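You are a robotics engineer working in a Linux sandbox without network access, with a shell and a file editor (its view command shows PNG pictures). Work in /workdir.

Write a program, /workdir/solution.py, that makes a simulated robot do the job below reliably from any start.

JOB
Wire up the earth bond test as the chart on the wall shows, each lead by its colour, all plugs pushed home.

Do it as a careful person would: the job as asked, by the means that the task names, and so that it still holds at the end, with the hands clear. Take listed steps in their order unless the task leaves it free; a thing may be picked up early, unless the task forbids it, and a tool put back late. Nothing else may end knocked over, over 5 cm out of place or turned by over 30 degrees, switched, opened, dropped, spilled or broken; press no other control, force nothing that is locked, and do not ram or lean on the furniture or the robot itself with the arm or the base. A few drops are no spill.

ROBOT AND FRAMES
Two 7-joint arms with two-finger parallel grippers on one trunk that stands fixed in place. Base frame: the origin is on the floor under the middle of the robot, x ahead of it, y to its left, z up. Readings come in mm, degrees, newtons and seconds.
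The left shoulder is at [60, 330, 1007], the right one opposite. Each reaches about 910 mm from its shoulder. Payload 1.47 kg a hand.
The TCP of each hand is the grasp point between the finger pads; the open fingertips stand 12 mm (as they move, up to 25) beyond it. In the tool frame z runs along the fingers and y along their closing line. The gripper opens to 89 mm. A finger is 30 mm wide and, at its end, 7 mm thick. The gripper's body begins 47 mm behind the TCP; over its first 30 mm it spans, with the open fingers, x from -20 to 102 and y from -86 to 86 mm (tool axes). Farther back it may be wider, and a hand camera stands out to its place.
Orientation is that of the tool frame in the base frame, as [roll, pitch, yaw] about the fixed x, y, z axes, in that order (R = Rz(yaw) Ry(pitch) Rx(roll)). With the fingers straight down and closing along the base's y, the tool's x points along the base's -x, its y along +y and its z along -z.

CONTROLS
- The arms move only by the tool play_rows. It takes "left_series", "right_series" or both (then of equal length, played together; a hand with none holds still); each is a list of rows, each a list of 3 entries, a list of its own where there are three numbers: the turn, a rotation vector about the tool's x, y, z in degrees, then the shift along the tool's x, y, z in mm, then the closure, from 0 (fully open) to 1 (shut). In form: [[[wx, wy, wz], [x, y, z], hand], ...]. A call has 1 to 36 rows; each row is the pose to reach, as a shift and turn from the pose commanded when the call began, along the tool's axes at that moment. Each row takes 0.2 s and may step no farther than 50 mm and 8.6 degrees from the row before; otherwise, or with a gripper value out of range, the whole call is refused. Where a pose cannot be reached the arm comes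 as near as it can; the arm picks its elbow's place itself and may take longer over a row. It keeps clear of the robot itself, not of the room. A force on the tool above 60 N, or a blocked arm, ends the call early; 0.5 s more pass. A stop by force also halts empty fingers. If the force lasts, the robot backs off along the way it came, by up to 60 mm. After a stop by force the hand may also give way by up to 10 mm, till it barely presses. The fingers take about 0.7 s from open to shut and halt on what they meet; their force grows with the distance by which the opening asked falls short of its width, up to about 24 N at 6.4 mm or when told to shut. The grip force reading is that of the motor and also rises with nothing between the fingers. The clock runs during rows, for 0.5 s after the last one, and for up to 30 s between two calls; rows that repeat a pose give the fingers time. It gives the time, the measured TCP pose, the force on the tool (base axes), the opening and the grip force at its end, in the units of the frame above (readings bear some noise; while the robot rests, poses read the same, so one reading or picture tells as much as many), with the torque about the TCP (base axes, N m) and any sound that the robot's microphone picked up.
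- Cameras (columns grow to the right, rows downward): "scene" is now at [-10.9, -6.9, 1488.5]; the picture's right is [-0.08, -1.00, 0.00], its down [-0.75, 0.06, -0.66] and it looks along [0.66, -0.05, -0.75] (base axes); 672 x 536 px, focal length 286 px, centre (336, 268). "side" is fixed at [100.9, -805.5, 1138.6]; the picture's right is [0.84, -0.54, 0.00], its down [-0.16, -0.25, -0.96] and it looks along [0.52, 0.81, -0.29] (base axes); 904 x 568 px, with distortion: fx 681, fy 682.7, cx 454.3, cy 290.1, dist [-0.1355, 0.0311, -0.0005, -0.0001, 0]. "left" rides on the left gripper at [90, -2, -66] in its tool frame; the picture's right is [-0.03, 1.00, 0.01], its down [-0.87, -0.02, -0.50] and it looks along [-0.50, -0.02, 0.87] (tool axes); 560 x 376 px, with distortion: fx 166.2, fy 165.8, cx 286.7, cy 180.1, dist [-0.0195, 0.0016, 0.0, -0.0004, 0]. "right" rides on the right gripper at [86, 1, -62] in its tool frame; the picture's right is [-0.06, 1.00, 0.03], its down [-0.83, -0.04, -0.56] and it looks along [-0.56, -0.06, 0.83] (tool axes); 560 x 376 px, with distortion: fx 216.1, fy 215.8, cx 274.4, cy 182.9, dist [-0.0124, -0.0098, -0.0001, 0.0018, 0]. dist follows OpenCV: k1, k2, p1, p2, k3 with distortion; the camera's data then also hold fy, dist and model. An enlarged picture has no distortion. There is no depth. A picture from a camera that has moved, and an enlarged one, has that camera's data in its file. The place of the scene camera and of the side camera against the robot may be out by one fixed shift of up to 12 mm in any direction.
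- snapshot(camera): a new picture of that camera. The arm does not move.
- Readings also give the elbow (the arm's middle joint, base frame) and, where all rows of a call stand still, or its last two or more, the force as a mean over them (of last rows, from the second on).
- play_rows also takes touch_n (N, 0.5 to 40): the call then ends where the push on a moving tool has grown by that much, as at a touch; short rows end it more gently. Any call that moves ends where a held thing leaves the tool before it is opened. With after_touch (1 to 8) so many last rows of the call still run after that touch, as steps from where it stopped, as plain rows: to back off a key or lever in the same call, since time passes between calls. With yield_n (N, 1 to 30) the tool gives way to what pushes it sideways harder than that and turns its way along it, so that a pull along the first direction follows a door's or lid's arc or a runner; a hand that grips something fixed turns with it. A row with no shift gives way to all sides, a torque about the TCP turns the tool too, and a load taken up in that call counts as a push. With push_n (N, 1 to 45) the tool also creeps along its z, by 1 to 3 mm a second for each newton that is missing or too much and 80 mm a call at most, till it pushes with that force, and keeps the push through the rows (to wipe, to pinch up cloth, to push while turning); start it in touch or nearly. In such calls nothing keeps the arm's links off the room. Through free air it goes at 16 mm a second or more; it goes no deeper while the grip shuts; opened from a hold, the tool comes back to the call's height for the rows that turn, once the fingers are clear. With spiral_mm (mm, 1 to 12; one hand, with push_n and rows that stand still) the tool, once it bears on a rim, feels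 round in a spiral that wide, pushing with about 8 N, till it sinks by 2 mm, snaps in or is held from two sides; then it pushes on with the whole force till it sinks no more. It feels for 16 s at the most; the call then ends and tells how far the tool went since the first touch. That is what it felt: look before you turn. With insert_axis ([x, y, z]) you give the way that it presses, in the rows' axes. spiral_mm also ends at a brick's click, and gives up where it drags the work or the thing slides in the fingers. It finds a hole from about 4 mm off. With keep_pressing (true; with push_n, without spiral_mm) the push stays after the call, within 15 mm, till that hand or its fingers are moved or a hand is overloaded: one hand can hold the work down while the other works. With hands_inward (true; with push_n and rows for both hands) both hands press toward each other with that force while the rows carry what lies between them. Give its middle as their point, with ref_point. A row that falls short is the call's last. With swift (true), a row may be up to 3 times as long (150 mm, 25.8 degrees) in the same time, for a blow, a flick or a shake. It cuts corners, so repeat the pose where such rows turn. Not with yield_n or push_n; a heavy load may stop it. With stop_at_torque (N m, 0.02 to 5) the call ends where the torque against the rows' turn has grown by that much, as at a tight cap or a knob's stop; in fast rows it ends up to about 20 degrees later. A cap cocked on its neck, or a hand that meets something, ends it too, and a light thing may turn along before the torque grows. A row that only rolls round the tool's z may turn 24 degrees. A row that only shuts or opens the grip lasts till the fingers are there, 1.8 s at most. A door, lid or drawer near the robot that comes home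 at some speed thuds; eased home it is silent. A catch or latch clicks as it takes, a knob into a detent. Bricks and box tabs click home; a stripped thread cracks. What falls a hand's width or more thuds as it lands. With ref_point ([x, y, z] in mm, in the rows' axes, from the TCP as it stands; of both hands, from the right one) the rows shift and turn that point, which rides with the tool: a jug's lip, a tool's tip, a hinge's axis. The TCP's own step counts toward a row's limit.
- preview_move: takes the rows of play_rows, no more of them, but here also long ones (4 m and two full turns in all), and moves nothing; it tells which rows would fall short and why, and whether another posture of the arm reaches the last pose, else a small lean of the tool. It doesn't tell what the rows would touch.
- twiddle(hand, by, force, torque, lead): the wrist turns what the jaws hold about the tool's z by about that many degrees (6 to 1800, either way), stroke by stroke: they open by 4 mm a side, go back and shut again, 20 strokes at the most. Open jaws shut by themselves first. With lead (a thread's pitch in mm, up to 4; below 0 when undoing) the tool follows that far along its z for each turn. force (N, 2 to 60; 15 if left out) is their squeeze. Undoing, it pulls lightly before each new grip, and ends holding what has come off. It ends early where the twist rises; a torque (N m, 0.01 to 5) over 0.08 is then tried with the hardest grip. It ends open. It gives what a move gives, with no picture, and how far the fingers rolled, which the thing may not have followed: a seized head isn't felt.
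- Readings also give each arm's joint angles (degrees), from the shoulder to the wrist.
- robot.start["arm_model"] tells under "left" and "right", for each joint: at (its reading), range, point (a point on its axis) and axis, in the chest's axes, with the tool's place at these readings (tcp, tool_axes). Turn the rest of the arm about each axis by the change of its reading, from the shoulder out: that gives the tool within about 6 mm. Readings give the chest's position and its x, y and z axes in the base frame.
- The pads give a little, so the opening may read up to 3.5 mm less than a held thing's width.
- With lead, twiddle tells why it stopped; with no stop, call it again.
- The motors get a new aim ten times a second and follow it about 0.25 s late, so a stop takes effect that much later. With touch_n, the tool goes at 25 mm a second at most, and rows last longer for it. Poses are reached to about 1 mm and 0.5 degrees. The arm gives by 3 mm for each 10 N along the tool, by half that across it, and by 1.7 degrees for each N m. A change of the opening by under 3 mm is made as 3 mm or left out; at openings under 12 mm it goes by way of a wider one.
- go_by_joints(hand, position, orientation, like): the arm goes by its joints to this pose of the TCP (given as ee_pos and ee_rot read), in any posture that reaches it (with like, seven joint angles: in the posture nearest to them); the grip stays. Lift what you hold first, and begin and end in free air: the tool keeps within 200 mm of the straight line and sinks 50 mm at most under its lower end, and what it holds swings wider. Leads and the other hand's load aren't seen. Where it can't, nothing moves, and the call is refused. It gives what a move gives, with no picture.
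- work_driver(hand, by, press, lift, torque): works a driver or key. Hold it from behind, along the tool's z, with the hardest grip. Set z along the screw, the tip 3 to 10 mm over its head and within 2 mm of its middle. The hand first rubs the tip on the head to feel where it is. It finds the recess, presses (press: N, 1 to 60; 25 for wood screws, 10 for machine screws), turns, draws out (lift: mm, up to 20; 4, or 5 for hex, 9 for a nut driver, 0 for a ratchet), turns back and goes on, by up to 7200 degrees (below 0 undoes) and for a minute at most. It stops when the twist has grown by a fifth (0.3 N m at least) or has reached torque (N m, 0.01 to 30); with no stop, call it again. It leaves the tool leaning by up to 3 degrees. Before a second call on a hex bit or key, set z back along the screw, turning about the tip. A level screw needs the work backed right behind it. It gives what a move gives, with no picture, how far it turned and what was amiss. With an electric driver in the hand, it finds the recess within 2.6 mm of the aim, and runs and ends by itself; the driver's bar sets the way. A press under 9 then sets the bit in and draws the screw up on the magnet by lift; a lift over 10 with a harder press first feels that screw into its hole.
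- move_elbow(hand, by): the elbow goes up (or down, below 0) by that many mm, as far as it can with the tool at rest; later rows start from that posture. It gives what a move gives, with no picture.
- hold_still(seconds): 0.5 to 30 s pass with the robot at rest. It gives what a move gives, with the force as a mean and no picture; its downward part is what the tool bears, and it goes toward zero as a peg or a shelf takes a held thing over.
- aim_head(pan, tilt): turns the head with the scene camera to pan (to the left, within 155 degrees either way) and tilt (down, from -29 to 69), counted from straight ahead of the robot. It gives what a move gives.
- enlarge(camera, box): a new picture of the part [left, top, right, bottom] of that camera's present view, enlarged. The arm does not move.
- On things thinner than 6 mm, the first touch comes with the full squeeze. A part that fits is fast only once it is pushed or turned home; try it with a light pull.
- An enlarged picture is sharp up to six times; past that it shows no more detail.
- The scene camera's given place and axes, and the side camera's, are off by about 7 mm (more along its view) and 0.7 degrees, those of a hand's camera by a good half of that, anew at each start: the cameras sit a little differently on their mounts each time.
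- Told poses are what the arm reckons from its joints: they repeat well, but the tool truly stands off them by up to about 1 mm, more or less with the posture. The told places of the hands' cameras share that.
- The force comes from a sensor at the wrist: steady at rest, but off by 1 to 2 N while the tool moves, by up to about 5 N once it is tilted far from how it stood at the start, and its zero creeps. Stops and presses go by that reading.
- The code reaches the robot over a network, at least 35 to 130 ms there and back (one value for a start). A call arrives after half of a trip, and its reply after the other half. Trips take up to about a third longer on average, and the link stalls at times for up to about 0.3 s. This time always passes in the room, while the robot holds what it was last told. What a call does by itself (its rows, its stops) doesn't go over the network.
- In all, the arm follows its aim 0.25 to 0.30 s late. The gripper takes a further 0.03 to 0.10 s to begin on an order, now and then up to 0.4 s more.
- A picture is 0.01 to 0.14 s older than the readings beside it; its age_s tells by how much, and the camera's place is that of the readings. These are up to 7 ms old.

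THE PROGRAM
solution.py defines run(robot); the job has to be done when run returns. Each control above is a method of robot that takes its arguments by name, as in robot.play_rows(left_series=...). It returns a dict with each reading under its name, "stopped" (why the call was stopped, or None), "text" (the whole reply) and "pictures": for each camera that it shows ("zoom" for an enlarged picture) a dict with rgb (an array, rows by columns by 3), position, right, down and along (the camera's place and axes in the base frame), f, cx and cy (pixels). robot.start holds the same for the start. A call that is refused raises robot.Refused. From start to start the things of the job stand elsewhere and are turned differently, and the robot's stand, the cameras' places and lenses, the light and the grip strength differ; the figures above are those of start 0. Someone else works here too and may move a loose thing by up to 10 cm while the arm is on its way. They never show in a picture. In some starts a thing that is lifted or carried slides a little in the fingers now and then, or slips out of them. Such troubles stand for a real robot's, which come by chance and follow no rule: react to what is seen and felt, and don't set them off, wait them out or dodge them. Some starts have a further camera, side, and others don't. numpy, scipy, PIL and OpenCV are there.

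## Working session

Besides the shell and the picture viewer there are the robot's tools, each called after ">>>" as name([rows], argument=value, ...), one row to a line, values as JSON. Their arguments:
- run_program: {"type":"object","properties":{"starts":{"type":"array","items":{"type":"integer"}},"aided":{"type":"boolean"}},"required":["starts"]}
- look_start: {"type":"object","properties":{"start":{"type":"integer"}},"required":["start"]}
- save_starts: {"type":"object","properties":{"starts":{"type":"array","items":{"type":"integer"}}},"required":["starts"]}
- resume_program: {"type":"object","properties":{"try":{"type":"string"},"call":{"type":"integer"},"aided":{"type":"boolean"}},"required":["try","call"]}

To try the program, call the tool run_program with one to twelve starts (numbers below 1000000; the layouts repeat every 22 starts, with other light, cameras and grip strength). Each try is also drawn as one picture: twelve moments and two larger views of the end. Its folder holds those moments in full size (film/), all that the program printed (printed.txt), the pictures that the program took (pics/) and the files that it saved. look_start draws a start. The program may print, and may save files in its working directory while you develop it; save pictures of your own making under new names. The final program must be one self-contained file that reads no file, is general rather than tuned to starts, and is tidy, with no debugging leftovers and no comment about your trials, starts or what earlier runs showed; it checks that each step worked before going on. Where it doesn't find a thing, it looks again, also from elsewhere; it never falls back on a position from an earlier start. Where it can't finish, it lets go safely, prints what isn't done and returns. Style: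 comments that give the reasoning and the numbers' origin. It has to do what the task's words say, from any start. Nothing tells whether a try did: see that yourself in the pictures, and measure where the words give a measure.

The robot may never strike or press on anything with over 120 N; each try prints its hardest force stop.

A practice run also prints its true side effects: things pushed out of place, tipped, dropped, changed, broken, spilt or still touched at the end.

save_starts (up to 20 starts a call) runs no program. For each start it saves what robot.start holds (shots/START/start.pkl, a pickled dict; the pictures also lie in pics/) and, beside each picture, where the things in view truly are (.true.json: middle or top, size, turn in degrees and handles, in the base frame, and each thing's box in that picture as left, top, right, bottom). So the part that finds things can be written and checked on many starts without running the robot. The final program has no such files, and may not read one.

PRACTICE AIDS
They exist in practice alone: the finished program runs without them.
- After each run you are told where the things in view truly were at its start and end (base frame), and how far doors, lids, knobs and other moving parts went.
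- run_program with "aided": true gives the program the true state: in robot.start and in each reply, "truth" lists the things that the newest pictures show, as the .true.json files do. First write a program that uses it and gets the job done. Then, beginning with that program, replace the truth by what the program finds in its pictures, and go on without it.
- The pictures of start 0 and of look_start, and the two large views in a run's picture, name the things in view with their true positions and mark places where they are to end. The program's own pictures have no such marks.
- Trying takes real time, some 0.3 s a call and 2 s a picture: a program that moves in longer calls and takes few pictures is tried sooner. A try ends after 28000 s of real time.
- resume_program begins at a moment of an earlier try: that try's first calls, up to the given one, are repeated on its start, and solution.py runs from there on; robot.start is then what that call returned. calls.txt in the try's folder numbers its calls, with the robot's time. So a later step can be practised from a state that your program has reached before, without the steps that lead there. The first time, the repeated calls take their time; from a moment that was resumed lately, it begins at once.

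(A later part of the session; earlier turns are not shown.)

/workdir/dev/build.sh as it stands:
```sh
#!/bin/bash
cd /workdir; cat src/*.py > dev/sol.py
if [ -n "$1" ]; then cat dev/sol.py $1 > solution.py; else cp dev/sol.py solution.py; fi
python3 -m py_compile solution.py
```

```bash
cd /workdir && dev/build.sh && wc solution.py && sed -n 1,420p solution.py
```

```text
 1771 10617 86975 solution.py
"""Wire up the earth bond test: five leads, by colour, into the sockets that the wall chart shows.

The head finds the row of sockets and reads the chart. Each hand then measures the sockets, which also
calibrates the cameras. After that the work goes in rounds, each from a fresh look at the whole bench,
so a lead that has slipped or been moved is simply found again. A round takes one plug from above and
pushes it in until it snaps; a plug that lies awkwardly is first laid on a free spot. At the end the
hands look at how deep every plug sits.

Lengths are in mm and angles in degrees. Frames and poses are 4 x 4 matrices in the robot's base frame,
unless something else is said.
"""

import contextlib
import functools
import itertools
from dataclasses import dataclass, replace

import cv2
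import numpy as np
from numpy.linalg import inv, norm
from scipy import ndimage
from scipy.optimize import least_squares, minimize
from scipy.spatial.transform import Rotation

COLOURS = ("green", "red", "black", "yellow", "blue")

# The eleven sockets lie in one level row. Offsets (mm, to the left of socket 3), the rings' radius
# and their colours were measured in hand-camera pictures; the row's place is found at each start.
SOCKET_NAMES = ("E", "+", "-", "1", "2", "3", "4", "5", "HI", "LO", "mA")
SOCKET_OFFSETS = np.array([245, 205, 165, 80, 40, 0, -40, -80, -165, -205, -245.0])
RING_RADIUS = 11.2
PANEL_RGB, WHITE_RGB = (62, 76, 80), (185, 188, 182)
RING_RGB = np.array([(50, 135, 70), (165, 55, 70), (52, 52, 52), *[WHITE_RGB] * 5,
                     (205, 160, 65), (55, 105, 165), WHITE_RGB])

# The furniture in the row's frame (x into the sockets, y to the left, z up, origin at socket 3), as
# measured in rectified pictures. Boxes are given by two corners.
SOCKET_HEIGHT = 43
BENCH_FRONT, BENCH_SIDE, WALL = -305, 500, 200
INSTRUMENTS = ((0, -286, -SOCKET_HEIGHT), (115, 286, 47))
OBSTACLES = np.array([INSTRUMENTS,
                      ((30, -265, 0), (95, 265, 75)),             # knobs and the specimen on top
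                      ((WALL, -900, -99), (400, 900, 900)),
                      ((-400, 520, -99), (WALL, 900, 130)),       # things on the neighbouring benches
                      ((-400, -900, -99), (WALL, -520, 130))], float)
# Joint moves may sink by 50 mm; from this height of the tool the fingers still clear the instruments.
TRAVEL_HEIGHT = 160

# A plug's frame has its origin where the pin leaves the square body, and x along the pin (mm).
PIN, BODY, BOOT, PLUG_WIDTH = 14, 30, 10, 12
CABLE_WIDTH, CABLE_LENGTH = 4, 340


# ---------------------------------------------------------------- geometry

UP = np.array([0.0, 0.0, 1.0])


def turn(axis, degrees):
    """Rotation matrix about a unit axis."""
    return cv2.Rodrigues(np.radians(degrees) * np.asarray(axis, float))[0]


def turn_vector(matrix):
    """Rotation vector of a matrix, in degrees."""
    return Rotation.from_matrix(matrix).as_rotvec(degrees=True)


def turn_matrix(vector):
    """Matrix of a rotation vector in degrees."""
    return cv2.Rodrigues(np.radians(np.asarray(vector, float)))[0]


def pose(position, rotation=np.eye(3)):
    result = np.eye(4)
    result[:3, :3], result[:3, 3] = rotation, position
    return result


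def level_pose(position, yaw):
    return pose(position, turn(UP, yaw))


def shifted(frame, shift):
    """The frame moved along the base axes."""
    return pose(frame[:3, 3] + shift, frame[:3, :3])


def apply(frame, points):
    return np.asarray(points, float) @ frame[:3, :3].T + frame[:3, 3]


def within(frame, points):
    """Base points in the frame's own axes."""
    return (np.asarray(points, float) - frame[:3, 3]) @ frame[:3, :3]


def bearing(vector):
    return np.degrees(np.arctan2(vector[..., 1], vector[..., 0]))


def yaw_of(frame):
    return bearing(frame[:3, 0])


def pitch_of(frame):
    """By how many degrees the frame's x points upward."""
    return np.degrees(np.arctan2(frame[2, 0], norm(frame[:2, 0])))


def flattened(frame):
    """The frame as seen from above: level and at height 0."""
    return level_pose([*frame[:2, 3], 0], yaw_of(frame))


def wrap(degrees):
    return (degrees + 180) % 360 - 180


def unit(vector):
    return vector / np.maximum(norm(vector, axis=-1, keepdims=True), 1e-9)


def grid(*axes):
    """All combinations of the given coordinates, one point a row."""
    return np.stack(np.meshgrid(*axes, indexing="ij"), -1).reshape(-1, len(axes)).astype(float)


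def interpolate(start, goals, step, swing):
    """Poses from start through the goals, at most step mm and swing degrees apart."""
    poses = []
    for goal in goals:
        spin = turn_vector(start[:3, :3].T @ goal[:3, :3])
        shift = goal[:3, 3] - start[:3, 3]
        count = int(np.ceil(max(1, norm(shift) / step, norm(spin) / swing)))
        poses += [pose(start[:3, 3] + shift * part, start[:3, :3] @ turn_matrix(spin * part))
                  for part in np.arange(1, count + 1) / count]
        start = goal
    return poses


# ---------------------------------------------------------------- the arms

class Kinematics:
    """One arm's joints, from the model that the robot gives.

    The wrist's roll has its dead zone just where the hand points along the forearm, which is the
    usual pose in this job. Swinging the elbow out turns the forearm and so moves that zone away.
    """

    SWIVELS = (25, 40, 55, 70, 10, -10, -30)     # elbow out from upright, in order of preference

    def __init__(self, start, side):
        model = start["arm_model"][side]
        chest = pose(start["chest position"], np.array(start["chest axes"]).T)
        self.zero = np.array(model["at"])
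        self.low, self.high = np.array(model["range"]).T
        self.points = apply(chest, model["point"])
        self.axes = unit(np.array(model["axis"]) @ chest[:3, :3].T)
        tool_axes = Rotation.from_matrix(np.array(model["tool_axes"]).T).as_matrix()
        self.tool = chest @ pose(model["tcp"], tool_axes)
        self.outward = 1 if side == "left" else -1

    def chain(self, joints):
        """Each joint's point and axis, and the tool's pose."""
        frame, points, axes = np.eye(4), [], []
        for point, axis, angle in zip(self.points, self.axes, joints - self.zero):
            points.append(apply(frame, point))
            axes.append(frame[:3, :3] @ axis)
            rotation = turn(axis, angle)
            frame = frame @ pose(point - rotation @ point, rotation)
        return np.array(points), np.array(axes), frame @ self.tool

    def solve(self, goal, swivel):
        """Joint angles for a tool pose and an elbow swivel (Newton's method), or None."""
        shoulder = self.points[0]
        inward = -self.outward * bearing(goal[:3, 3] - shoulder)
        # The first guess picks the branch: upper arm forward, elbow up and out, wrist not flipped.
        out = np.sign(swivel)
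        joints = np.array([inward - 40 * out, 45, 45 * out, 100, -30 * out, 55, 0.0])
        _, axes, tool = self.chain(joints)
        joints[6] = turn_vector(goal[:3, :3] @ tool[:3, :3].T) @ axes[6]
        for _ in range(25):
            points, axes, tool = self.chain(joints)
            line = unit(points[4] - shoulder)
            aside = self.outward * unit(np.cross(UP, line))
            elbow = points[3] - shoulder
            angle = np.arctan2(elbow @ aside, elbow @ unit(UP - line * line[2]))
            # Lengths are divided by the arm's scale of 300 mm so that they weigh like angles.
            error = np.r_[(goal[:3, 3] - tool[:3, 3]) / 300,
                          np.radians(turn_vector(goal[:3, :3] @ tool[:3, :3].T)),
                          np.radians(swivel) - angle]
            if norm(error[:6]) < 1e-3 and abs(error[6]) < 0.02:
                return wrap(joints)
            jacobian = np.vstack([np.cross(axes, tool[:3, 3] - points).T / 300, axes.T,
                                  np.r_[-self.outward * axes[:3] @ line, np.zeros(4)]])
            change = jacobian.T @ np.linalg.solve(jacobian @ jacobian.T + 1e-4 * np.eye(7), error)
            joints = joints + np.degrees(change) * min(1, 0.5 / np.abs(change).max())
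            joints[3] = max(joints[3], 26)       # the elbow is straight at about 23 degrees
        return None

    def posture(self, goal, roll=None):
        """Comfortable joint angles for a pose, or None.

        With roll, the wrist must be able to get there from that angle without crossing its dead zone.
        """
        for margin in (20, 6):
            for swivel in self.SWIVELS:
                joints = self.solve(goal, swivel)
                if joints is None:
                    if swivel == self.SWIVELS[0]:
                        return None
                    continue
                room = np.minimum(joints - self.low, self.high - joints)
                if (room.min() > 4 and room[6] > margin and joints[3] > 38
                        and (roll is None or abs(joints[6] - roll) < 150)):
                    return joints
        return None


FULL_GAP = 89
FINGER_TIP, FINGER_HALF, FINGER_END = 25.2, 15, 7       # tip beyond the TCP at a small gap, by touch


def hand_pose(position, yaw=0.0, lean=0.0, roll=0.0):
    """Fingers down, the camera behind them as seen along the yaw. A lean takes the wrist back."""
    return pose(position, turn(UP, yaw) @ turn([1, 0, 0], roll) @ turn([0, 1, 0], -lean) @ np.diag([-1.0, 1, -1]))


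def grip(lean):
    """The tool in a frame on a lying plug's axis, with the fingertips' lower corners on the bench."""
    sine, cosine = np.sin(np.radians(lean)), np.cos(np.radians(lean))
    height = FINGER_TIP * cosine + FINGER_HALF * abs(sine) - PLUG_WIDTH / 2
    return hand_pose([-FINGER_TIP * sine, 0, height], lean=lean)


@functools.cache
def hand_points(gap):
    """Points all over the hand in the tool's frame, from the maker's figures and side-on pictures."""
    levels = (-200, -77, -47, -46, -36, -20, 0, FINGER_TIP)
    front = (-50, -35, -20, -20, -20, -17, -15, -15)
    half_width = gap / 2 + np.array([45, 54, 48, 44, 34, 19, 11, FINGER_END])
    points = [grid(np.linspace(20, 115, 6), np.linspace(-30, 30, 4), [-50, -75, -100])]     # the camera
    for z in np.r_[-200:-47:17, -47:FINGER_TIP:12]:
        x, y = np.interp(z, levels, front), np.interp(z, levels, half_width)
        points.append(grid(np.linspace(x, -x, 3), np.linspace(-y, y, 7), [z]))
    return np.vstack(points)


def clearance(points, boxes):
    """Least distance from points to boxes, 0 if one is inside."""
    points = points.reshape(-1, 1, 3)
    return norm(np.maximum(np.maximum(boxes[:, 0] - points, points - boxes[:, 1]), 0), axis=2).min()


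# ---------------------------------------------------------------- pictures

class View:
    """An undistorted picture with its camera.

    The correction is the camera's mounting error: a shift (mm) and a turn (degrees) in its own axes.
    """

    def __init__(self, picture, correction=np.zeros(6)):
        self.rgb = np.asarray(picture["rgb"], np.float32)
        self.focal = picture["f"]
        self.centre = np.array([picture["cx"], picture["cy"]]) - 0.5     # as an array index
        self.size = np.array(self.rgb.shape[1::-1])
        self.told = pose(picture["position"],
                         np.column_stack([picture["right"], picture["down"], picture["along"]]))
        self.correct(correction)

    def correct(self, correction):
        self.frame = self.told @ pose(correction[:3], turn_matrix(correction[3:]))
        self.eye = self.frame[:3, 3]

    def project(self, points):
        local = within(self.frame, points)
        return local[..., :2] / np.maximum(local[..., 2:], 1) * self.focal + self.centre

    def shows(self, points, margin=0):
        pixels = self.project(points)
        return np.all((pixels >= margin) & (pixels <= self.size - 1 - margin), axis=-1)

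    def pixel_size(self, point):
        """Millimetres a pixel at that point."""
        return within(self.frame, point)[2] / self.focal

    def at(self, pixels, image=None):
        """Values of the picture, or of an image made from it, at a 2-D array of pixels."""
        pixels = pixels.astype(np.float32)
        return cv2.remap(self.rgb if image is None else image, pixels[..., 0], pixels[..., 1],
                         cv2.INTER_LINEAR, borderMode=cv2.BORDER_REPLICATE)

    def sample(self, points, image=None):
        return self.at(self.project(points), image)


def log_colour(rgb):
    """Differences of these don't change with a camera's gain or cast; the offset damps dark grain."""
    return np.log(np.asarray(rgb, np.float32) + 12)


def disc(diameter):
    size = int(round(diameter)) | 1
    return cv2.getStructuringElement(cv2.MORPH_ELLIPSE, (size, size))


def opened(mask, diameter):
    """The parts of a mask that are at least that many pixels thick."""
    return cv2.morphologyEx(mask.astype(np.uint8), cv2.MORPH_OPEN, disc(diameter)) > 0


def colour_masks(rgb, ground, thickest):
    """How much each pixel looks like each of COLOURS, from 0 to 1.

    ground marks the mostly neutral area that gives the white balance. Black has about a third of the
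    ground's brightness, a lead's shadow about two thirds. Broad shade dims the ground more than the
    black things in it, so the measure is the mean of the well-lit ground and that right beside a
    thing (a closing, wider than the thickest thing in pixels).
    """
    balanced = cv2.GaussianBlur((rgb / (np.median(rgb[ground], axis=0) + 1)).astype(np.float32), (0, 0), 0.7)
    hue, _, value = cv2.split(cv2.cvtColor(balanced, cv2.COLOR_RGB2HSV))
    vivid = np.clip(((value - balanced.min(axis=2)) / (value + 0.12) - 0.18) / 0.18, 0, 1)
    grey = balanced.mean(axis=2)
    beside = cv2.morphologyEx(grey, cv2.MORPH_CLOSE, disc(thickest)) + 1e-3
    # Taking each pixel's darkest neighbour makes up for blurred edges and glints on a plug's corners.
    darkness = cv2.erode(grey, disc(3)) / np.sqrt(beside * np.minimum(np.percentile(grey[ground], 80), 2.2 * beside))
    masks = {"black": np.clip((0.54 - darkness) / 0.12, 0, 1) * (1 - cv2.dilate(vivid, disc(3)))}
    for colour, middle, width in (("red", -5, 31), ("yellow", 51, 25), ("green", 130, 50), ("blue", 225, 40)):
        masks[colour] = vivid * (np.abs(wrap(hue - middle)) < width)
    return {colour: mask.astype(np.float32) for colour, mask in masks.items()}


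# ---------------------------------------------------------------- sockets and chart

def match_row(view, guess, reach, yaws, heights):
    """Search round a guess for the row's pattern of rings on a dark panel.

    Gives the share of the pattern that matched and the row's frame: x into the sockets, y along the row.
    """
    step = 2.5
    ahead = np.arange(-reach[0], reach[0] + 1, step)
    count = int(reach[1] / step)
    border = int((SOCKET_OFFSETS[0] + 25) / step)
    across = np.arange(-count - border, count + border + 1) * step
    contrasts = log_colour(RING_RGB) - log_colour(PANEL_RGB)
    best = (-np.inf, guess)
    for yaw, height in itertools.product(yaws, heights):
        frame = guess @ level_pose([0, 0, height], yaw)
        points = apply(frame, grid(ahead, across, [0])).reshape(len(ahead), -1, 3)
        image, seen = log_colour(view.sample(points)), view.shows(points)
        score = 0
        for (offset, contrast), side in itertools.product(zip(SOCKET_OFFSETS, contrasts), (-1, 1)):
            # 5 mm from a socket's middle is on its ring, 20 mm is on the bare panel.
            ring, panel = (np.arange(2 * count + 1) + border + int((offset + side * d) / step)
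                           for d in (5, 20))
            gain = norm(contrast) - norm(image[:, ring] - image[:, panel] - contrast, axis=-1)
            score = score + np.clip(gain, -0.2, 0.6) * seen[:, ring] * seen[:, panel]
        i, j = np.unravel_index(score.argmax(), score.shape)
        share = score[i, j] / (2 * 0.6 * len(SOCKET_OFFSETS))
        if share > best[0]:
            best = (share, frame @ pose([ahead[i], across[border + j], 0]))
    return best


def find_ring(view, socket, reach):
    """Pixel of the middle of the ring within reach mm of a socket's frame, or None if it's hidden.

    Each ring has a light rim, so whatever its colour, brightness falls outward at its edge.
    """
    angles = np.linspace(0, 2 * np.pi, 48, endpoint=False)
    spokes = np.column_stack([np.zeros_like(angles), np.cos(angles), np.sin(angles)])
    if not view.shows(apply(socket, spokes * (RING_RADIUS + 2))).all():
        return None
    brightness = log_colour(view.rgb.max(axis=2))
    coarseness = max(1, view.pixel_size(socket[:3, 3]) / 0.5)
    shifts = np.arange(-reach, reach + 0.1, 0.5)
    middles = grid([0], shifts, shifts)
    inner, outer = (view.sample(apply(socket, middles[:, None] + spokes * (RING_RADIUS + d)), brightness)
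                    for d in (-0.6 * coarseness, 1.2 * coarseness))
    middle = middles[np.clip(inner - outer, -0.3, 0.3).sum(axis=1).argmax()]

    radii = RING_RADIUS + np.arange(-2, 2.01, 0.1)
    profiles = view.sample(apply(socket, middle + spokes[:, None] * radii[:, None]), brightness)
    fall = -ndimage.gaussian_filter1d(np.exp(profiles), 2.5 * coarseness, axis=1, order=1) / 0.1
    edges, clear = radii[fall.argmax(axis=1)], fall.max(axis=1) > 0.08 * np.exp(profiles[:, -1])
    # The radius as a short Fourier series: its first terms are the shift of the middle, the second
    # let the ring look oval while the panel's depth is still uncertain.
    terms = np.column_stack([np.cos(angles), np.sin(angles), np.ones_like(angles),
                             np.cos(2 * angles), np.sin(2 * angles)])
    good = clear
    for tolerance in (1.0, 0.6, 0.4):
        fit = np.linalg.lstsq(terms[good], edges[good], rcond=None)[0]
        good = clear & (np.abs(terms @ fit - edges) < tolerance * coarseness)
    if good.mean() < 0.85 or abs(fit[2] - RING_RADIUS) > 1.3:
        return None
    return view.project(apply(socket, middle + [0, fit[0], fit[1]]))


class Survey:
    """The sockets and one camera's mounting error, fitted together to all rings that it has seen.

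    Each hand has its own, so that its arm's small errors are the same in looking as in plugging.
    """

    def __init__(self, row):
        self.row = row
        self.correction = np.zeros(6)
        self.deviations = np.zeros((len(SOCKET_OFFSETS), 3))
        self.sightings = []

    def socket(self, index):
        return self.row @ pose(self.deviations[index] + [0, SOCKET_OFFSETS[index], 0])

    def add(self, view, reach):
        """Note the rings in a view and give their number."""
        rings = {i: find_ring(view, self.socket(i), reach) for i in range(len(SOCKET_OFFSETS))}
        rings = {i: pixel for i, pixel in rings.items() if pixel is not None}
        if rings:
```

```bash
cd /workdir && sed -n 420,900p solution.py
```

```text
        if rings:
            self.sightings.append((view, list(rings), np.array(list(rings.values()))))
        return len(rings)

    def misses(self):
        """How far each ring was seen from where it is reckoned to be, in mm."""
        misses = []
        for view, indices, pixels in self.sightings:
            view.correct(self.correction)
            places = np.array([self.socket(i)[:3, 3] for i in indices])
            misses.append((view.project(places) - pixels) * within(view.frame, places)[:, 2:] / view.focal)
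        return np.vstack(misses)

    def adjust(self, mount=(4, 0.4), row=(100, 20)):
        """Least squares; mount and row say how far each may plausibly be off (mm, degrees)."""
        prior = np.r_[self.row[:3, 3], yaw_of(self.row), np.zeros(6 + self.deviations.size)]
        spread = np.r_[[row[0]] * 3, row[1], np.repeat(mount, 3), np.full(self.deviations.size, 0.4)]

        def residuals(steps):
            values = prior + steps * spread
            self.row = level_pose(values[:3], values[3])
            self.correction, self.deviations = values[4:10], values[10:].reshape(-1, 3)
            return np.r_[self.misses().ravel() / 0.2, steps]

        residuals(least_squares(residuals, np.zeros(len(prior)), loss="soft_l1", f_scale=2).x)


def read_chart(view, row):
    """The two sockets of each colour from the dots on the chart, or None.

    The chart draws the sockets in one line, spaced like the real ones, each in its lead's colour.
    """
    across, heights = np.arange(330, -330, -1.0), np.arange(330, 60, -1.0)
    points = apply(row, grid([WALL], across, heights)).reshape(len(across), -1, 3)
    seen = view.shows(points)
    if seen.mean() < 0.5:
        return None
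    dots = []
    for colour, mask in colour_masks(view.sample(points), seen, 35).items():
        # The dots are some 18 mm wide; lines and letters are under 9.
        _, _, boxes, middles = cv2.connectedComponentsWithStats(opened(mask > 0.5, 11).astype(np.uint8))
        dots += [(middle[1], middle[0], colour) for box, middle in zip(boxes[1:], middles[1:])
                 if max(box[2:4]) < 30]
    level = np.median([dot[1] for dot in dots]) if dots else 0
    dots = sorted(dot for dot in dots if abs(dot[1] - level) < 12)
    if sorted(dot[2] for dot in dots) != sorted(2 * COLOURS):
        return None
    places = np.array([dot[0] for dot in dots])
    for used in itertools.combinations(range(len(SOCKET_OFFSETS)), len(dots)):
        offsets = SOCKET_OFFSETS[list(used)]
        if np.abs(np.polyval(np.polyfit(offsets, places, 1), offsets) - places).max() < 6:
            return {colour: [i for i, dot in zip(used, dots) if dot[2] == colour] for colour in COLOURS}
    return None


# ---------------------------------------------------------------- plugs and leads on the bench

def round_section(x, radius):
    angles = np.linspace(0, 2 * np.pi, 12, endpoint=False)
    return np.column_stack([np.full(12, x), radius * np.cos(angles), radius * np.sin(angles)])


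# The coloured parts of a plug as convex point sets: the body with its edges rounded by about a
# millimetre, the tapered boot, and the first bit of cable. The last two tell back from front.
PLUG_PARTS = (np.vstack([grid([-BODY + cut[0], -cut[0]], [cut[1] - 6, 6 - cut[1]], [cut[2] - 6, 6 - cut[2]])
                         for cut in 1.3 * (1 - np.eye(3))]),
              np.vstack([round_section(-BODY, 4.5), round_section(-BODY - BOOT, 3)]),
              np.vstack([round_section(-BODY - BOOT - x, CABLE_WIDTH / 2) for x in (0, 4)]))
COURSE_STEP = 5
PLUG_AXIS = grid(-np.arange(0, BODY + BOOT + 1, COURSE_STEP), [0], [0])


@dataclass(eq=False)
class Plug:
    colour: str
    frame: np.ndarray
    quality: float          # how well it matches a plug's outline and colour, from 0 to 1
    course: np.ndarray      # points along the plug and its cable, COURSE_STEP apart from the origin on
    lying: bool = True      # it rests on the bench
    hidden: bool = False    # only guessed, from where its cable goes out of sight

    @property
    def middle(self):
        return apply(self.frame, [-BODY / 2, 0, 0])

    @property
    def curl(self):
        """By how many degrees the cable bends to the left on its way from the plug."""
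        return wrap(np.diff(bearing(np.diff(self.course, axis=0)))).sum()


class BenchMap:
    """Pictures from one place, redrawn as seen from above at the height of a lying plug's axis."""

    def __init__(self, views, row, low, high, step, seated=(), hand=None):
        """low and high are corners in the row's frame; seated plugs and the hand's points are left out."""
        self.frame = row @ pose([*low, PLUG_WIDTH / 2 - SOCKET_HEIGHT])
        self.step, self.eye = step, views[0].eye
        xs, ys = (np.arange(a, b, step) for a, b in zip(low, high))
        self.shape = (len(xs), len(ys))
        points = apply(self.frame, grid(xs - low[0], ys - low[1], [0])).reshape(*self.shape, 3)
        on_bench = ((xs > BENCH_FRONT + 3) & (xs < WALL - 20))[:, None] & (np.abs(ys) < BENCH_SIDE - 5)
        hiding = [apply(row, grid(*np.transpose(INSTRUMENTS) + [-1.5, 1.5]))]
        in_sight = on_bench & ~self.outline(hiding)

        self.shown = np.zeros(self.shape, bool)
        self.rgb = np.zeros((*self.shape, 3), np.float32)
        self.masks = {colour: np.zeros(self.shape, np.float32) for colour in COLOURS}
        for view in views:
            shown = view.shows(points)
            if hand is not None:
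                shown &= view.project(points)[..., 1] < view.project(hand)[:, 1].min() - 5
            if (shown & in_sight).any():
                rgb, new = view.sample(points), shown & ~self.shown
                self.rgb[new] = rgb[new]
                for colour, mask in colour_masks(rgb, shown & in_sight, 36 / step).items():
                    self.masks[colour][new] = mask[new]
                self.shown |= shown
        self.others = {colour: np.max([self.masks[other] for other in COLOURS if other != colour], axis=0)
                       for colour in COLOURS}
        self.known = self.shown & in_sight
        self.seated = self.outline([apply(socket, grid([-BODY - BOOT, 0], [-9, 9], [-9, 9]))
                                    for socket in seated])

    def cells(self, points):
        """Where points appear in the map, as (row, column): a raised one shifts away from the camera."""
        local, eye = within(self.frame, points), within(self.frame, self.eye)
        return (eye[:2] + (local - eye)[..., :2] * eye[2] / (eye[2] - local[..., 2:])) / self.step

    def place(self, cell):
        return apply(self.frame, [cell[0] * self.step, cell[1] * self.step, 0])

    @staticmethod
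    def at(image, cells):
        table = cells.reshape(len(cells), -1, 2).astype(np.float32)
        values = cv2.remap(image.astype(np.float32, copy=False), table[..., 1], table[..., 0], cv2.INTER_LINEAR)
        return values.reshape(cells.shape[:-1] + image.shape[2:])

    def read(self, image, points):
        return self.at(image, self.cells(points))

    def outline(self, solids, shape=None, origin=0):
        """The cells that convex solids cover, in the map or in a window of it."""
        image = np.zeros(shape or self.shape, np.uint8)
        for solid in solids:
            corners = np.round((self.cells(solid) - origin)[:, ::-1] * 16).astype(np.int32)
            cv2.fillConvexPoly(image, cv2.convexHull(corners), 1, shift=4)
        return image > 0

    def evidence(self, colour):
        """1 on this colour, -1 on bare bench, about 0 where it could be hidden."""
        own = self.masks[colour]
        return ((2 * own - 1 + 0.8 * np.minimum(self.others[colour], 1 - own)) * self.known).astype(np.float32)

    def plugs(self, colour):
        """The loose plugs of a colour, the clearest first."""
        evidence = self.evidence(colour)
        thick = opened((self.masks[colour] > 0.4) & self.known & ~self.seated, 7 / self.step)
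        # A cable across a plug cuts it in two; the dilation joins the halves.
        blobs, count = ndimage.label(cv2.dilate(thick.astype(np.uint8), disc(9 / self.step)))
        found = []
        for label in range(1, count + 1):
            cells = np.argwhere((blobs == label) & thick)
            if len(cells) * self.step ** 2 < 0.3 * BODY * PLUG_WIDTH:
                continue
            for filled, frame in self.fit_plugs(evidence * ~self.seated, cells):
                frame, strength = refine([self], colour, frame, lying=True)
                quality = strength * np.sqrt(max(filled, 0))
                if filled > 0.25 and quality > 0.22:        # a plug in plain view has about 0.5
                    found.append(self.with_cable(evidence, colour, frame, quality))
        found.sort(key=lambda plug: -plug.quality)
        return [plug for i, plug in enumerate(found)
                if all(norm(plug.middle - other.middle) > 0.8 * PLUG_WIDTH for other in found[:i])]

    def with_cable(self, evidence, colour, frame, quality):
        """A pin's shadow can pass for a boot, so the plug is turned round if only its front has a cable."""
        course = self.trace(evidence, frame)
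        if len(course) < 2 * len(PLUG_AXIS):
            turned, _ = refine([self], colour, frame @ level_pose([-BODY, 0, 0], 180), lying=True)
            other_way = self.trace(evidence, turned)
            if len(other_way) > 2 * len(course):
                frame, course = turned, other_way
        return Plug(colour, frame, quality, course)

    def far_end(self, colour, socket):
        """A guess at the loose plug of a lead, by following the cable from its plug in a socket."""
        boot = self.place(self.cells(apply(socket, PLUG_AXIS[-1])))
        start = level_pose(boot, yaw_of(socket)) @ pose(-PLUG_AXIS[-1])
        course = self.trace(self.evidence(colour), start, CABLE_LENGTH)[::-1]
        frame = level_pose(course[0], bearing(course[0] - course[4])) @ pose(-PLUG_AXIS[-1])
        return Plug(colour, frame, 0, np.vstack([apply(frame, PLUG_AXIS), course[1:35]]), lying=False, hidden=True)

    def hidden_by(self, plug, colour):
        """Whether a cable of that colour crosses over this plug's half of its lead, from 0 to 1."""
        points = np.linspace(plug.course[:-1], plug.course[1:], COURSE_STEP, endpoint=False)
        covered = cv2.dilate(self.masks[colour], disc(9 / self.step)) * (self.masks[plug.colour] < 0.3)
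        return min(self.read(covered, points).sum() / CABLE_WIDTH, 1)

    def fit_plugs(self, evidence, cells):
        """Explain a blob by one plug, or by two that touch. Gives (quality, frame) for each."""
        half = int(40 / self.step)
        low = np.maximum(cells.min(axis=0) - half, 0)
        high = cells.max(axis=0) + half
        window = evidence[low[0]:high[0], low[1]:high[1]]
        middle = cells.mean(axis=0)
        allowed = np.zeros(window.shape, np.uint8)
        allowed[tuple((cells - low).T)] = 1
        allowed = cv2.dilate(allowed, disc(7 / self.step))

        def frame_at(cell, yaw):
            return level_pose(self.place(cell), yaw) @ pose([BODY / 2, 0, 0])

        def covered(frame, shape=window.shape, origin=low):
            return self.outline([apply(frame, part) for part in PLUG_PARTS], shape, origin)

        @functools.cache
        def template(yaw):
            image = covered(frame_at(middle, yaw), (2 * half + 1,) * 2, middle - half).astype(np.float32)
            return cv2.GaussianBlur(image / image.sum(), (0, 0), 1)

        def best_at(image, yaw):
            score = cv2.filter2D(image, -1, template(yaw), borderType=cv2.BORDER_CONSTANT) * allowed
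            cell = np.unravel_index(score.argmax(), score.shape)
            return score[cell], yaw, frame_at(low + cell, yaw)

        def best(image, yaws=range(0, 360, 10)):
            return max((best_at(image, yaw) for yaw in yaws), key=lambda fit: fit[0])

        def refined(image, fit):
            return best(image, range(fit[1] - 8, fit[1] + 9, 2))

        def without(fit):
            return np.where(covered(fit[2]), np.minimum(window, 0), window)

        fits = [refined(window, best(window))]
        if best(without(fits[0]))[0] > 0.3:
            pairs = []
            for first in sorted((best_at(window, yaw) for yaw in range(0, 360, 20)), key=lambda fit: -fit[0])[:8]:
                second = best(without(first))
                for _ in range(2):
                    first = refined(without(second), first)
                    second = refined(without(first), second)
                pairs.append((window[covered(first[2]) | covered(second[2])].sum(), [first, second]))
            pair = max(pairs, key=lambda pair: pair[0])[1]
            if min(fit[0] for fit in pair) > 0.45:
                fits = pair
        return [(window[covered(frame)].mean(), frame) for _, _, frame in fits]

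    def trace(self, evidence, frame, length=CABLE_LENGTH // 2):
        """Follow the cable back from a plug by a beam search that favours its colour and gentle bends."""
        paths, scores = apply(frame, PLUG_AXIS)[None], np.zeros(1)
        headings = np.array([np.radians(yaw_of(frame) + 180)])
        bends = np.radians([-40, -28, -18, -11, -5, 0, 5, 11, 18, 28, 40])
        ridge = cv2.GaussianBlur(evidence, (0, 0), 1 / self.step)
        for index in range(length // COURSE_STEP):
            parents = np.repeat(np.arange(len(paths)), len(bends))
            bend = np.tile(bends, len(paths))
            headings = headings[parents] + bend
            # Over its first 40 mm the cable sinks from the plug's axis to the bench.
            ends = paths[parents, -1] + COURSE_STEP * np.column_stack(
                [np.cos(headings), np.sin(headings), np.full(len(bend), -0.1 * (index < 8))])
            scores = scores[parents] + self.read(ridge, ends) - 3 * bend ** 2
            # Only the best path to each place is kept, or the beam would fill up with near twins.
            order = np.argsort(-scores)[:400]
            places = np.round(np.column_stack([ends[order, :2] / 1.5, headings[order] / 0.2]))
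            keep = order[np.sort(np.unique(places, axis=0, return_index=True)[1])[:80]]
            paths = np.concatenate([paths[parents[keep]], ends[keep, None]], axis=1)
            headings, scores = headings[keep], scores[keep]
        # The trace ends where 10 mm of it are bare bench, or 90 mm are hidden.
        values = self.read(ridge, paths[0])
        for end in range(len(PLUG_AXIS), len(values)):
            if values[end:end + 2].max() < -0.5 or values[end:end + 18].max() < 0.1:
                return paths[0][:end]
        return paths[0]


def edge_strength(bench, colour, frame, band):
    """How sharply a plug's outline shows in a map, from 0 to 1, over that many mm to either side.

    Any change of brightness counts as well as the fall of the plug's colour, as a black plug's shadow
    can be as dark as the plug. Where another lead covers the outline, it counts as a weak edge.
    """
    total, length = 0, 0
    for part in PLUG_PARTS[:2]:
        corners = cv2.convexHull(bench.cells(apply(frame, part)).astype(np.float32))[:, 0]
        sides = np.roll(corners, -1, axis=0) - corners
        points = corners[:, None] + sides[:, None] * np.linspace(0.04, 0.96, 12)[:, None]
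        outward = unit(sides[:, None, ::-1] * [1, -1]) * band / bench.step
        inner, outer = points - outward, points + outward
        change = norm(log_colour(bench.at(bench.rgb, inner)) - log_colour(bench.at(bench.rgb, outer)), axis=2)
        fall = bench.at(bench.masks[colour], inner) - bench.at(bench.masks[colour], outer)
        covered = np.maximum(bench.at(bench.others[colour], inner), bench.at(bench.others[colour], outer))
        covered *= 1 - np.maximum(bench.at(bench.masks["black"], inner), bench.at(bench.masks["black"], outer))
        sharpness = (1 - covered) * (np.tanh(change / 0.7) + fall) / 2 + 0.3 * covered
        total += sharpness.mean(axis=1) @ norm(sides, axis=1)
        length += norm(sides, axis=1).sum()
    return total / length


def refine(maps, colour, frame, lying):
    """Fit a plug's outline to several maps at once; a lying plug keeps its height and stays level.

    Gives the frame and the mean strength of its edges.
    """
    def moved(values):
        x, y, yaw, z, pitch = np.r_[values, 0, 0][:5]       # 3 degrees move the ends by about 1 mm
        return frame @ pose([x - BODY / 2, y, z], turn_matrix([0, 3 * pitch, 3 * yaw])) @ pose([BODY / 2, 0, 0])

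    def weakness(values, band):
        return -np.mean([edge_strength(bench, colour, moved(values), band) for bench in maps])

    def polished(values, *bands):
        for band in bands:
            simplex = np.vstack([values, values + band * np.eye(len(values))])
            values = minimize(weakness, values, (band,), "Nelder-Mead",
                              options={"initial_simplex": simplex, "xatol": 0.05, "fatol": 1e-3}).x
        return values

    steps = (-3, 0, 3)
    starts = grid(steps, range(-6, 7, 3), steps) if lying else grid(steps, [0], [-4, 0, 4], [0], [-7, 0, 7])
    # The coarse search can end on a shadow's edge, so the given frame gets its own chance.
    coarse = min(starts, key=lambda values: weakness(values, 2))
    best = min(polished(coarse, 1.6, 0.8), polished(0 * coarse, 0.8), key=lambda values: weakness(values, 0.8))
    return moved(best), -weakness(best, 0.8)


def raised(points, eye, height):
    """Where points truly are if they are that much higher than was assumed in seeing them from eye."""
    rays = eye - points
    return points + rays * height / rays[..., 2:]


def confirm(plug, far, near):
    """The plug from the head's map as the hand's map shows it too, or None if it isn't there."""
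    flat, strength = refine([near], plug.colour, plug.frame, lying=True)
    seen = replace(plug, frame=flat)
    # Only if it lies on the bench do the two maps agree on where it is.
    agreed = strength > 0.3 and norm(seen.middle - plug.middle) < 4 and abs(yaw_of(inv(flat) @ plug.frame)) < 5
    lifts = (raised(plug.middle, far.eye, height) - plug.middle for height in range(0, 60, 2))
    guess = flat if agreed else max((shifted(plug.frame, lift) for lift in lifts),
                                    key=lambda frame: edge_strength(near, plug.colour, frame, 3))
    frame, _ = refine([far, near], plug.colour, guess, lying=False)
    # The pitch is good to about 4 degrees. A cable that lifts the tail can tip a plug on to its pin.
    pitch = pitch_of(frame)
    if agreed and not -25 < pitch < -5:
        return seen
    if not agreed and edge_strength(near, plug.colour, frame, 1.6) < 0.4:
        return None
    seen = replace(plug, frame=frame, lying=False)
    pitch *= abs(pitch) > 5
    resting = np.r_[seen.middle[:2], near.frame[2, 3] + BODY / 2 * abs(np.sin(np.radians(pitch)))]
    if agreed or (seen.middle[2] < resting[2] + 3 and -25 < pitch < 12):
        rotation = turn(UP, yaw_of(frame)) @ turn([0, 1, 0], -pitch)
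        return replace(plug, frame=pose(resting, rotation) @ pose([BODY / 2, 0, 0]))
    return seen


def follow_height(plug, far, near):
    """The plug's course at the heights where both maps show the cable, and whether they do there."""
    heights = np.arange(-2, 50, 2.0)
    choices = np.stack([raised(plug.course, far.eye, height) for height in heights], axis=1)
    shows = near.read(cv2.GaussianBlur(near.masks[plug.colour], (0, 0), 1 / near.step), choices)
    # The best smooth path through the choices, by dynamic programming; in doubt the cable is low.
    steepness = 0.03 * np.subtract.outer(heights, heights) ** 2
    total, links = -0.1 * np.abs(choices[3, :, 2] - plug.middle[2]), []
    for scores in shows:
        links.append((total - steepness).argmax(axis=1))
        total = (total - steepness).max(axis=1) + scores - 0.004 * np.abs(heights)
    path = [total.argmax()]
    for link in links[:0:-1]:
        path.append(link[path[-1]])
    chosen = np.arange(len(path)), path[::-1]
    return choices[chosen], shows[chosen] > 0.4


def carve(plug, course, maps):
    """Points of all that lies or hangs round a plug: where every map shows the same colour.

    The plug itself and the given course of its cable are left out.
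    """
    middle = course[:25].mean(axis=0)
    span = np.arange(-110, 110, 2.0)
    points = (grid(span, span, np.arange(-4, 56, 3)) + [*middle[:2], maps[0].frame[2, 3]]).reshape(len(span), -1, 3)
    own = [apply(plug.frame, grid([-BODY - BOOT, 2], [-8, 8], [-6, 7]))]
    own += [(ends[:, None] + grid([-4, 4], [-4, 4], [0])).reshape(-1, 3)
            for ends in np.stack([course[8:-1], course[9:]], axis=1)]
    taken = np.zeros(points.shape[:2], bool)
    cells = [bench.cells(points) for bench in maps]
    known = [bench.at(bench.known, where) > 0.9 for bench, where in zip(maps, cells)]
    for colour in COLOURS:
        agreed = np.any(known, axis=0)
        for bench, where, seen in zip(maps, cells, known):
            mask = bench.masks[colour] * ~bench.outline(own) if colour == plug.colour else bench.masks[colour]
            if colour == "black":
                mask = mask * (cv2.dilate(bench.others[colour], disc(14 / bench.step)) < 0.5)      # their shadows
            agreed &= ~seen | (bench.at(cv2.dilate(mask, disc(2 / bench.step)), where) > 0.5)
        taken |= agreed
    return points[taken]


def sticks_in(bench, colour, socket):
    """How surely a plug of that colour sticks in a socket, home or not: above 1 yes, under 0.5 no.

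    Its outline has to show, and its boot's colour against the bench, where black can be told too.
    """
    boot = apply(socket, grid(range(-48, -36, 2), range(-4, 5), [0])).reshape(6, -1, 3)
    coloured = bench.read(bench.masks[colour], boot).max(axis=1).mean()
    outlined = max(edge_strength(bench, colour, socket @ pose(shift), 1.2)
                   for shift in grid(range(-10, 2), [-0.7, 0, 0.7], [0]))
    return min(coloured / 0.8, outlined / 0.3)


def seat_depth(bench, colour, socket):
    """How deep a plug sits in a socket: 0 is home, -PIN if none shows. Needs a view from above."""
    strength, depth = max((edge_strength(bench, colour, socket @ pose(shift), 1), shift[0])
                          for shift in grid(np.arange(-12, 2.1, 0.5), [-0.6, 0, 0.6], [0]))
    return depth if strength > 0.27 else -PIN       # a plug's outline gives about 0.6, stray edges 0.2


# ---------------------------------------------------------------- moving and looking

class Trouble(Exception):
    """A step didn't work; the message says which."""


class Camera:
    """A camera with what it has learnt of the sockets and of its own mounting."""

    def __init__(self, robot, name):
        self.robot, self.name = robot, name
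        self.whole = View(robot.start["pictures"][name])
        self.survey = Survey(np.eye(4))

    def look(self, points):
        """An enlarged view, free of distortion, that just holds the points."""
        self.whole.correct(self.survey.correction)
        pixels = np.clip(self.whole.project(points), 0, self.whole.size)
        low, high = pixels.min(axis=0), pixels.max(axis=0)
        size = self.whole.size * max(1 / 6, *((high - low) / self.whole.size))
        corner = np.clip((low + high - size) / 2, 0, self.whole.size - size)
        reply = self.robot.enlarge(camera=self.name, box=[int(edge) for edge in np.r_[corner, corner + size]])
        return View(reply["pictures"]["zoom"], self.survey.correction)


class Head(Camera):
    def __init__(self, robot):
        super().__init__(robot, "scene")

    def aim(self, pan, tilt):
        self.robot.aim_head(pan=float(pan), tilt=float(tilt))
        self.whole = View(self.robot.snapshot(camera="scene")["pictures"]["scene"])


class Arm(Camera):
    """One arm with its hand's camera, moved by poses in the base frame."""

    def __init__(self, robot, side):
        super().__init__(robot, side)
        self.kinematics = Kinematics(robot.start, side)
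        self.outward = self.kinematics.outward
        self.mount = None
        self.note(robot.start)
        self.aim, self.closure = self.tool, 0.0
        self.parked = False

    def note(self, reply):
        side = self.name
        self.tool = pose(reply[side + "_ee_pos"],
                         Rotation.from_euler("xyz", reply[side + "_ee_rot"], degrees=True).as_matrix())
        self.gap = reply[side + "_finger_gap"]
        self.force = np.array(reply[side + "_force"])
        self.torque = np.array(reply[side + "_wrist_torque"])
        self.joints = np.array(reply[side + "_joint angles"])
        self.heard = " ".join(line for line in reply["text"].splitlines() if line.startswith("heard"))
        if self.mount is None:
            self.mount = inv(self.tool) @ self.whole.told
        self.whole.told = self.tool @ self.mount

    def move(self, *goals, gap=None, speed=200, rest=0, touch=None):
        """Go straight through the goals (mm/s), then rest that many rows. False if a force ended it."""
        if gap is not None:
```

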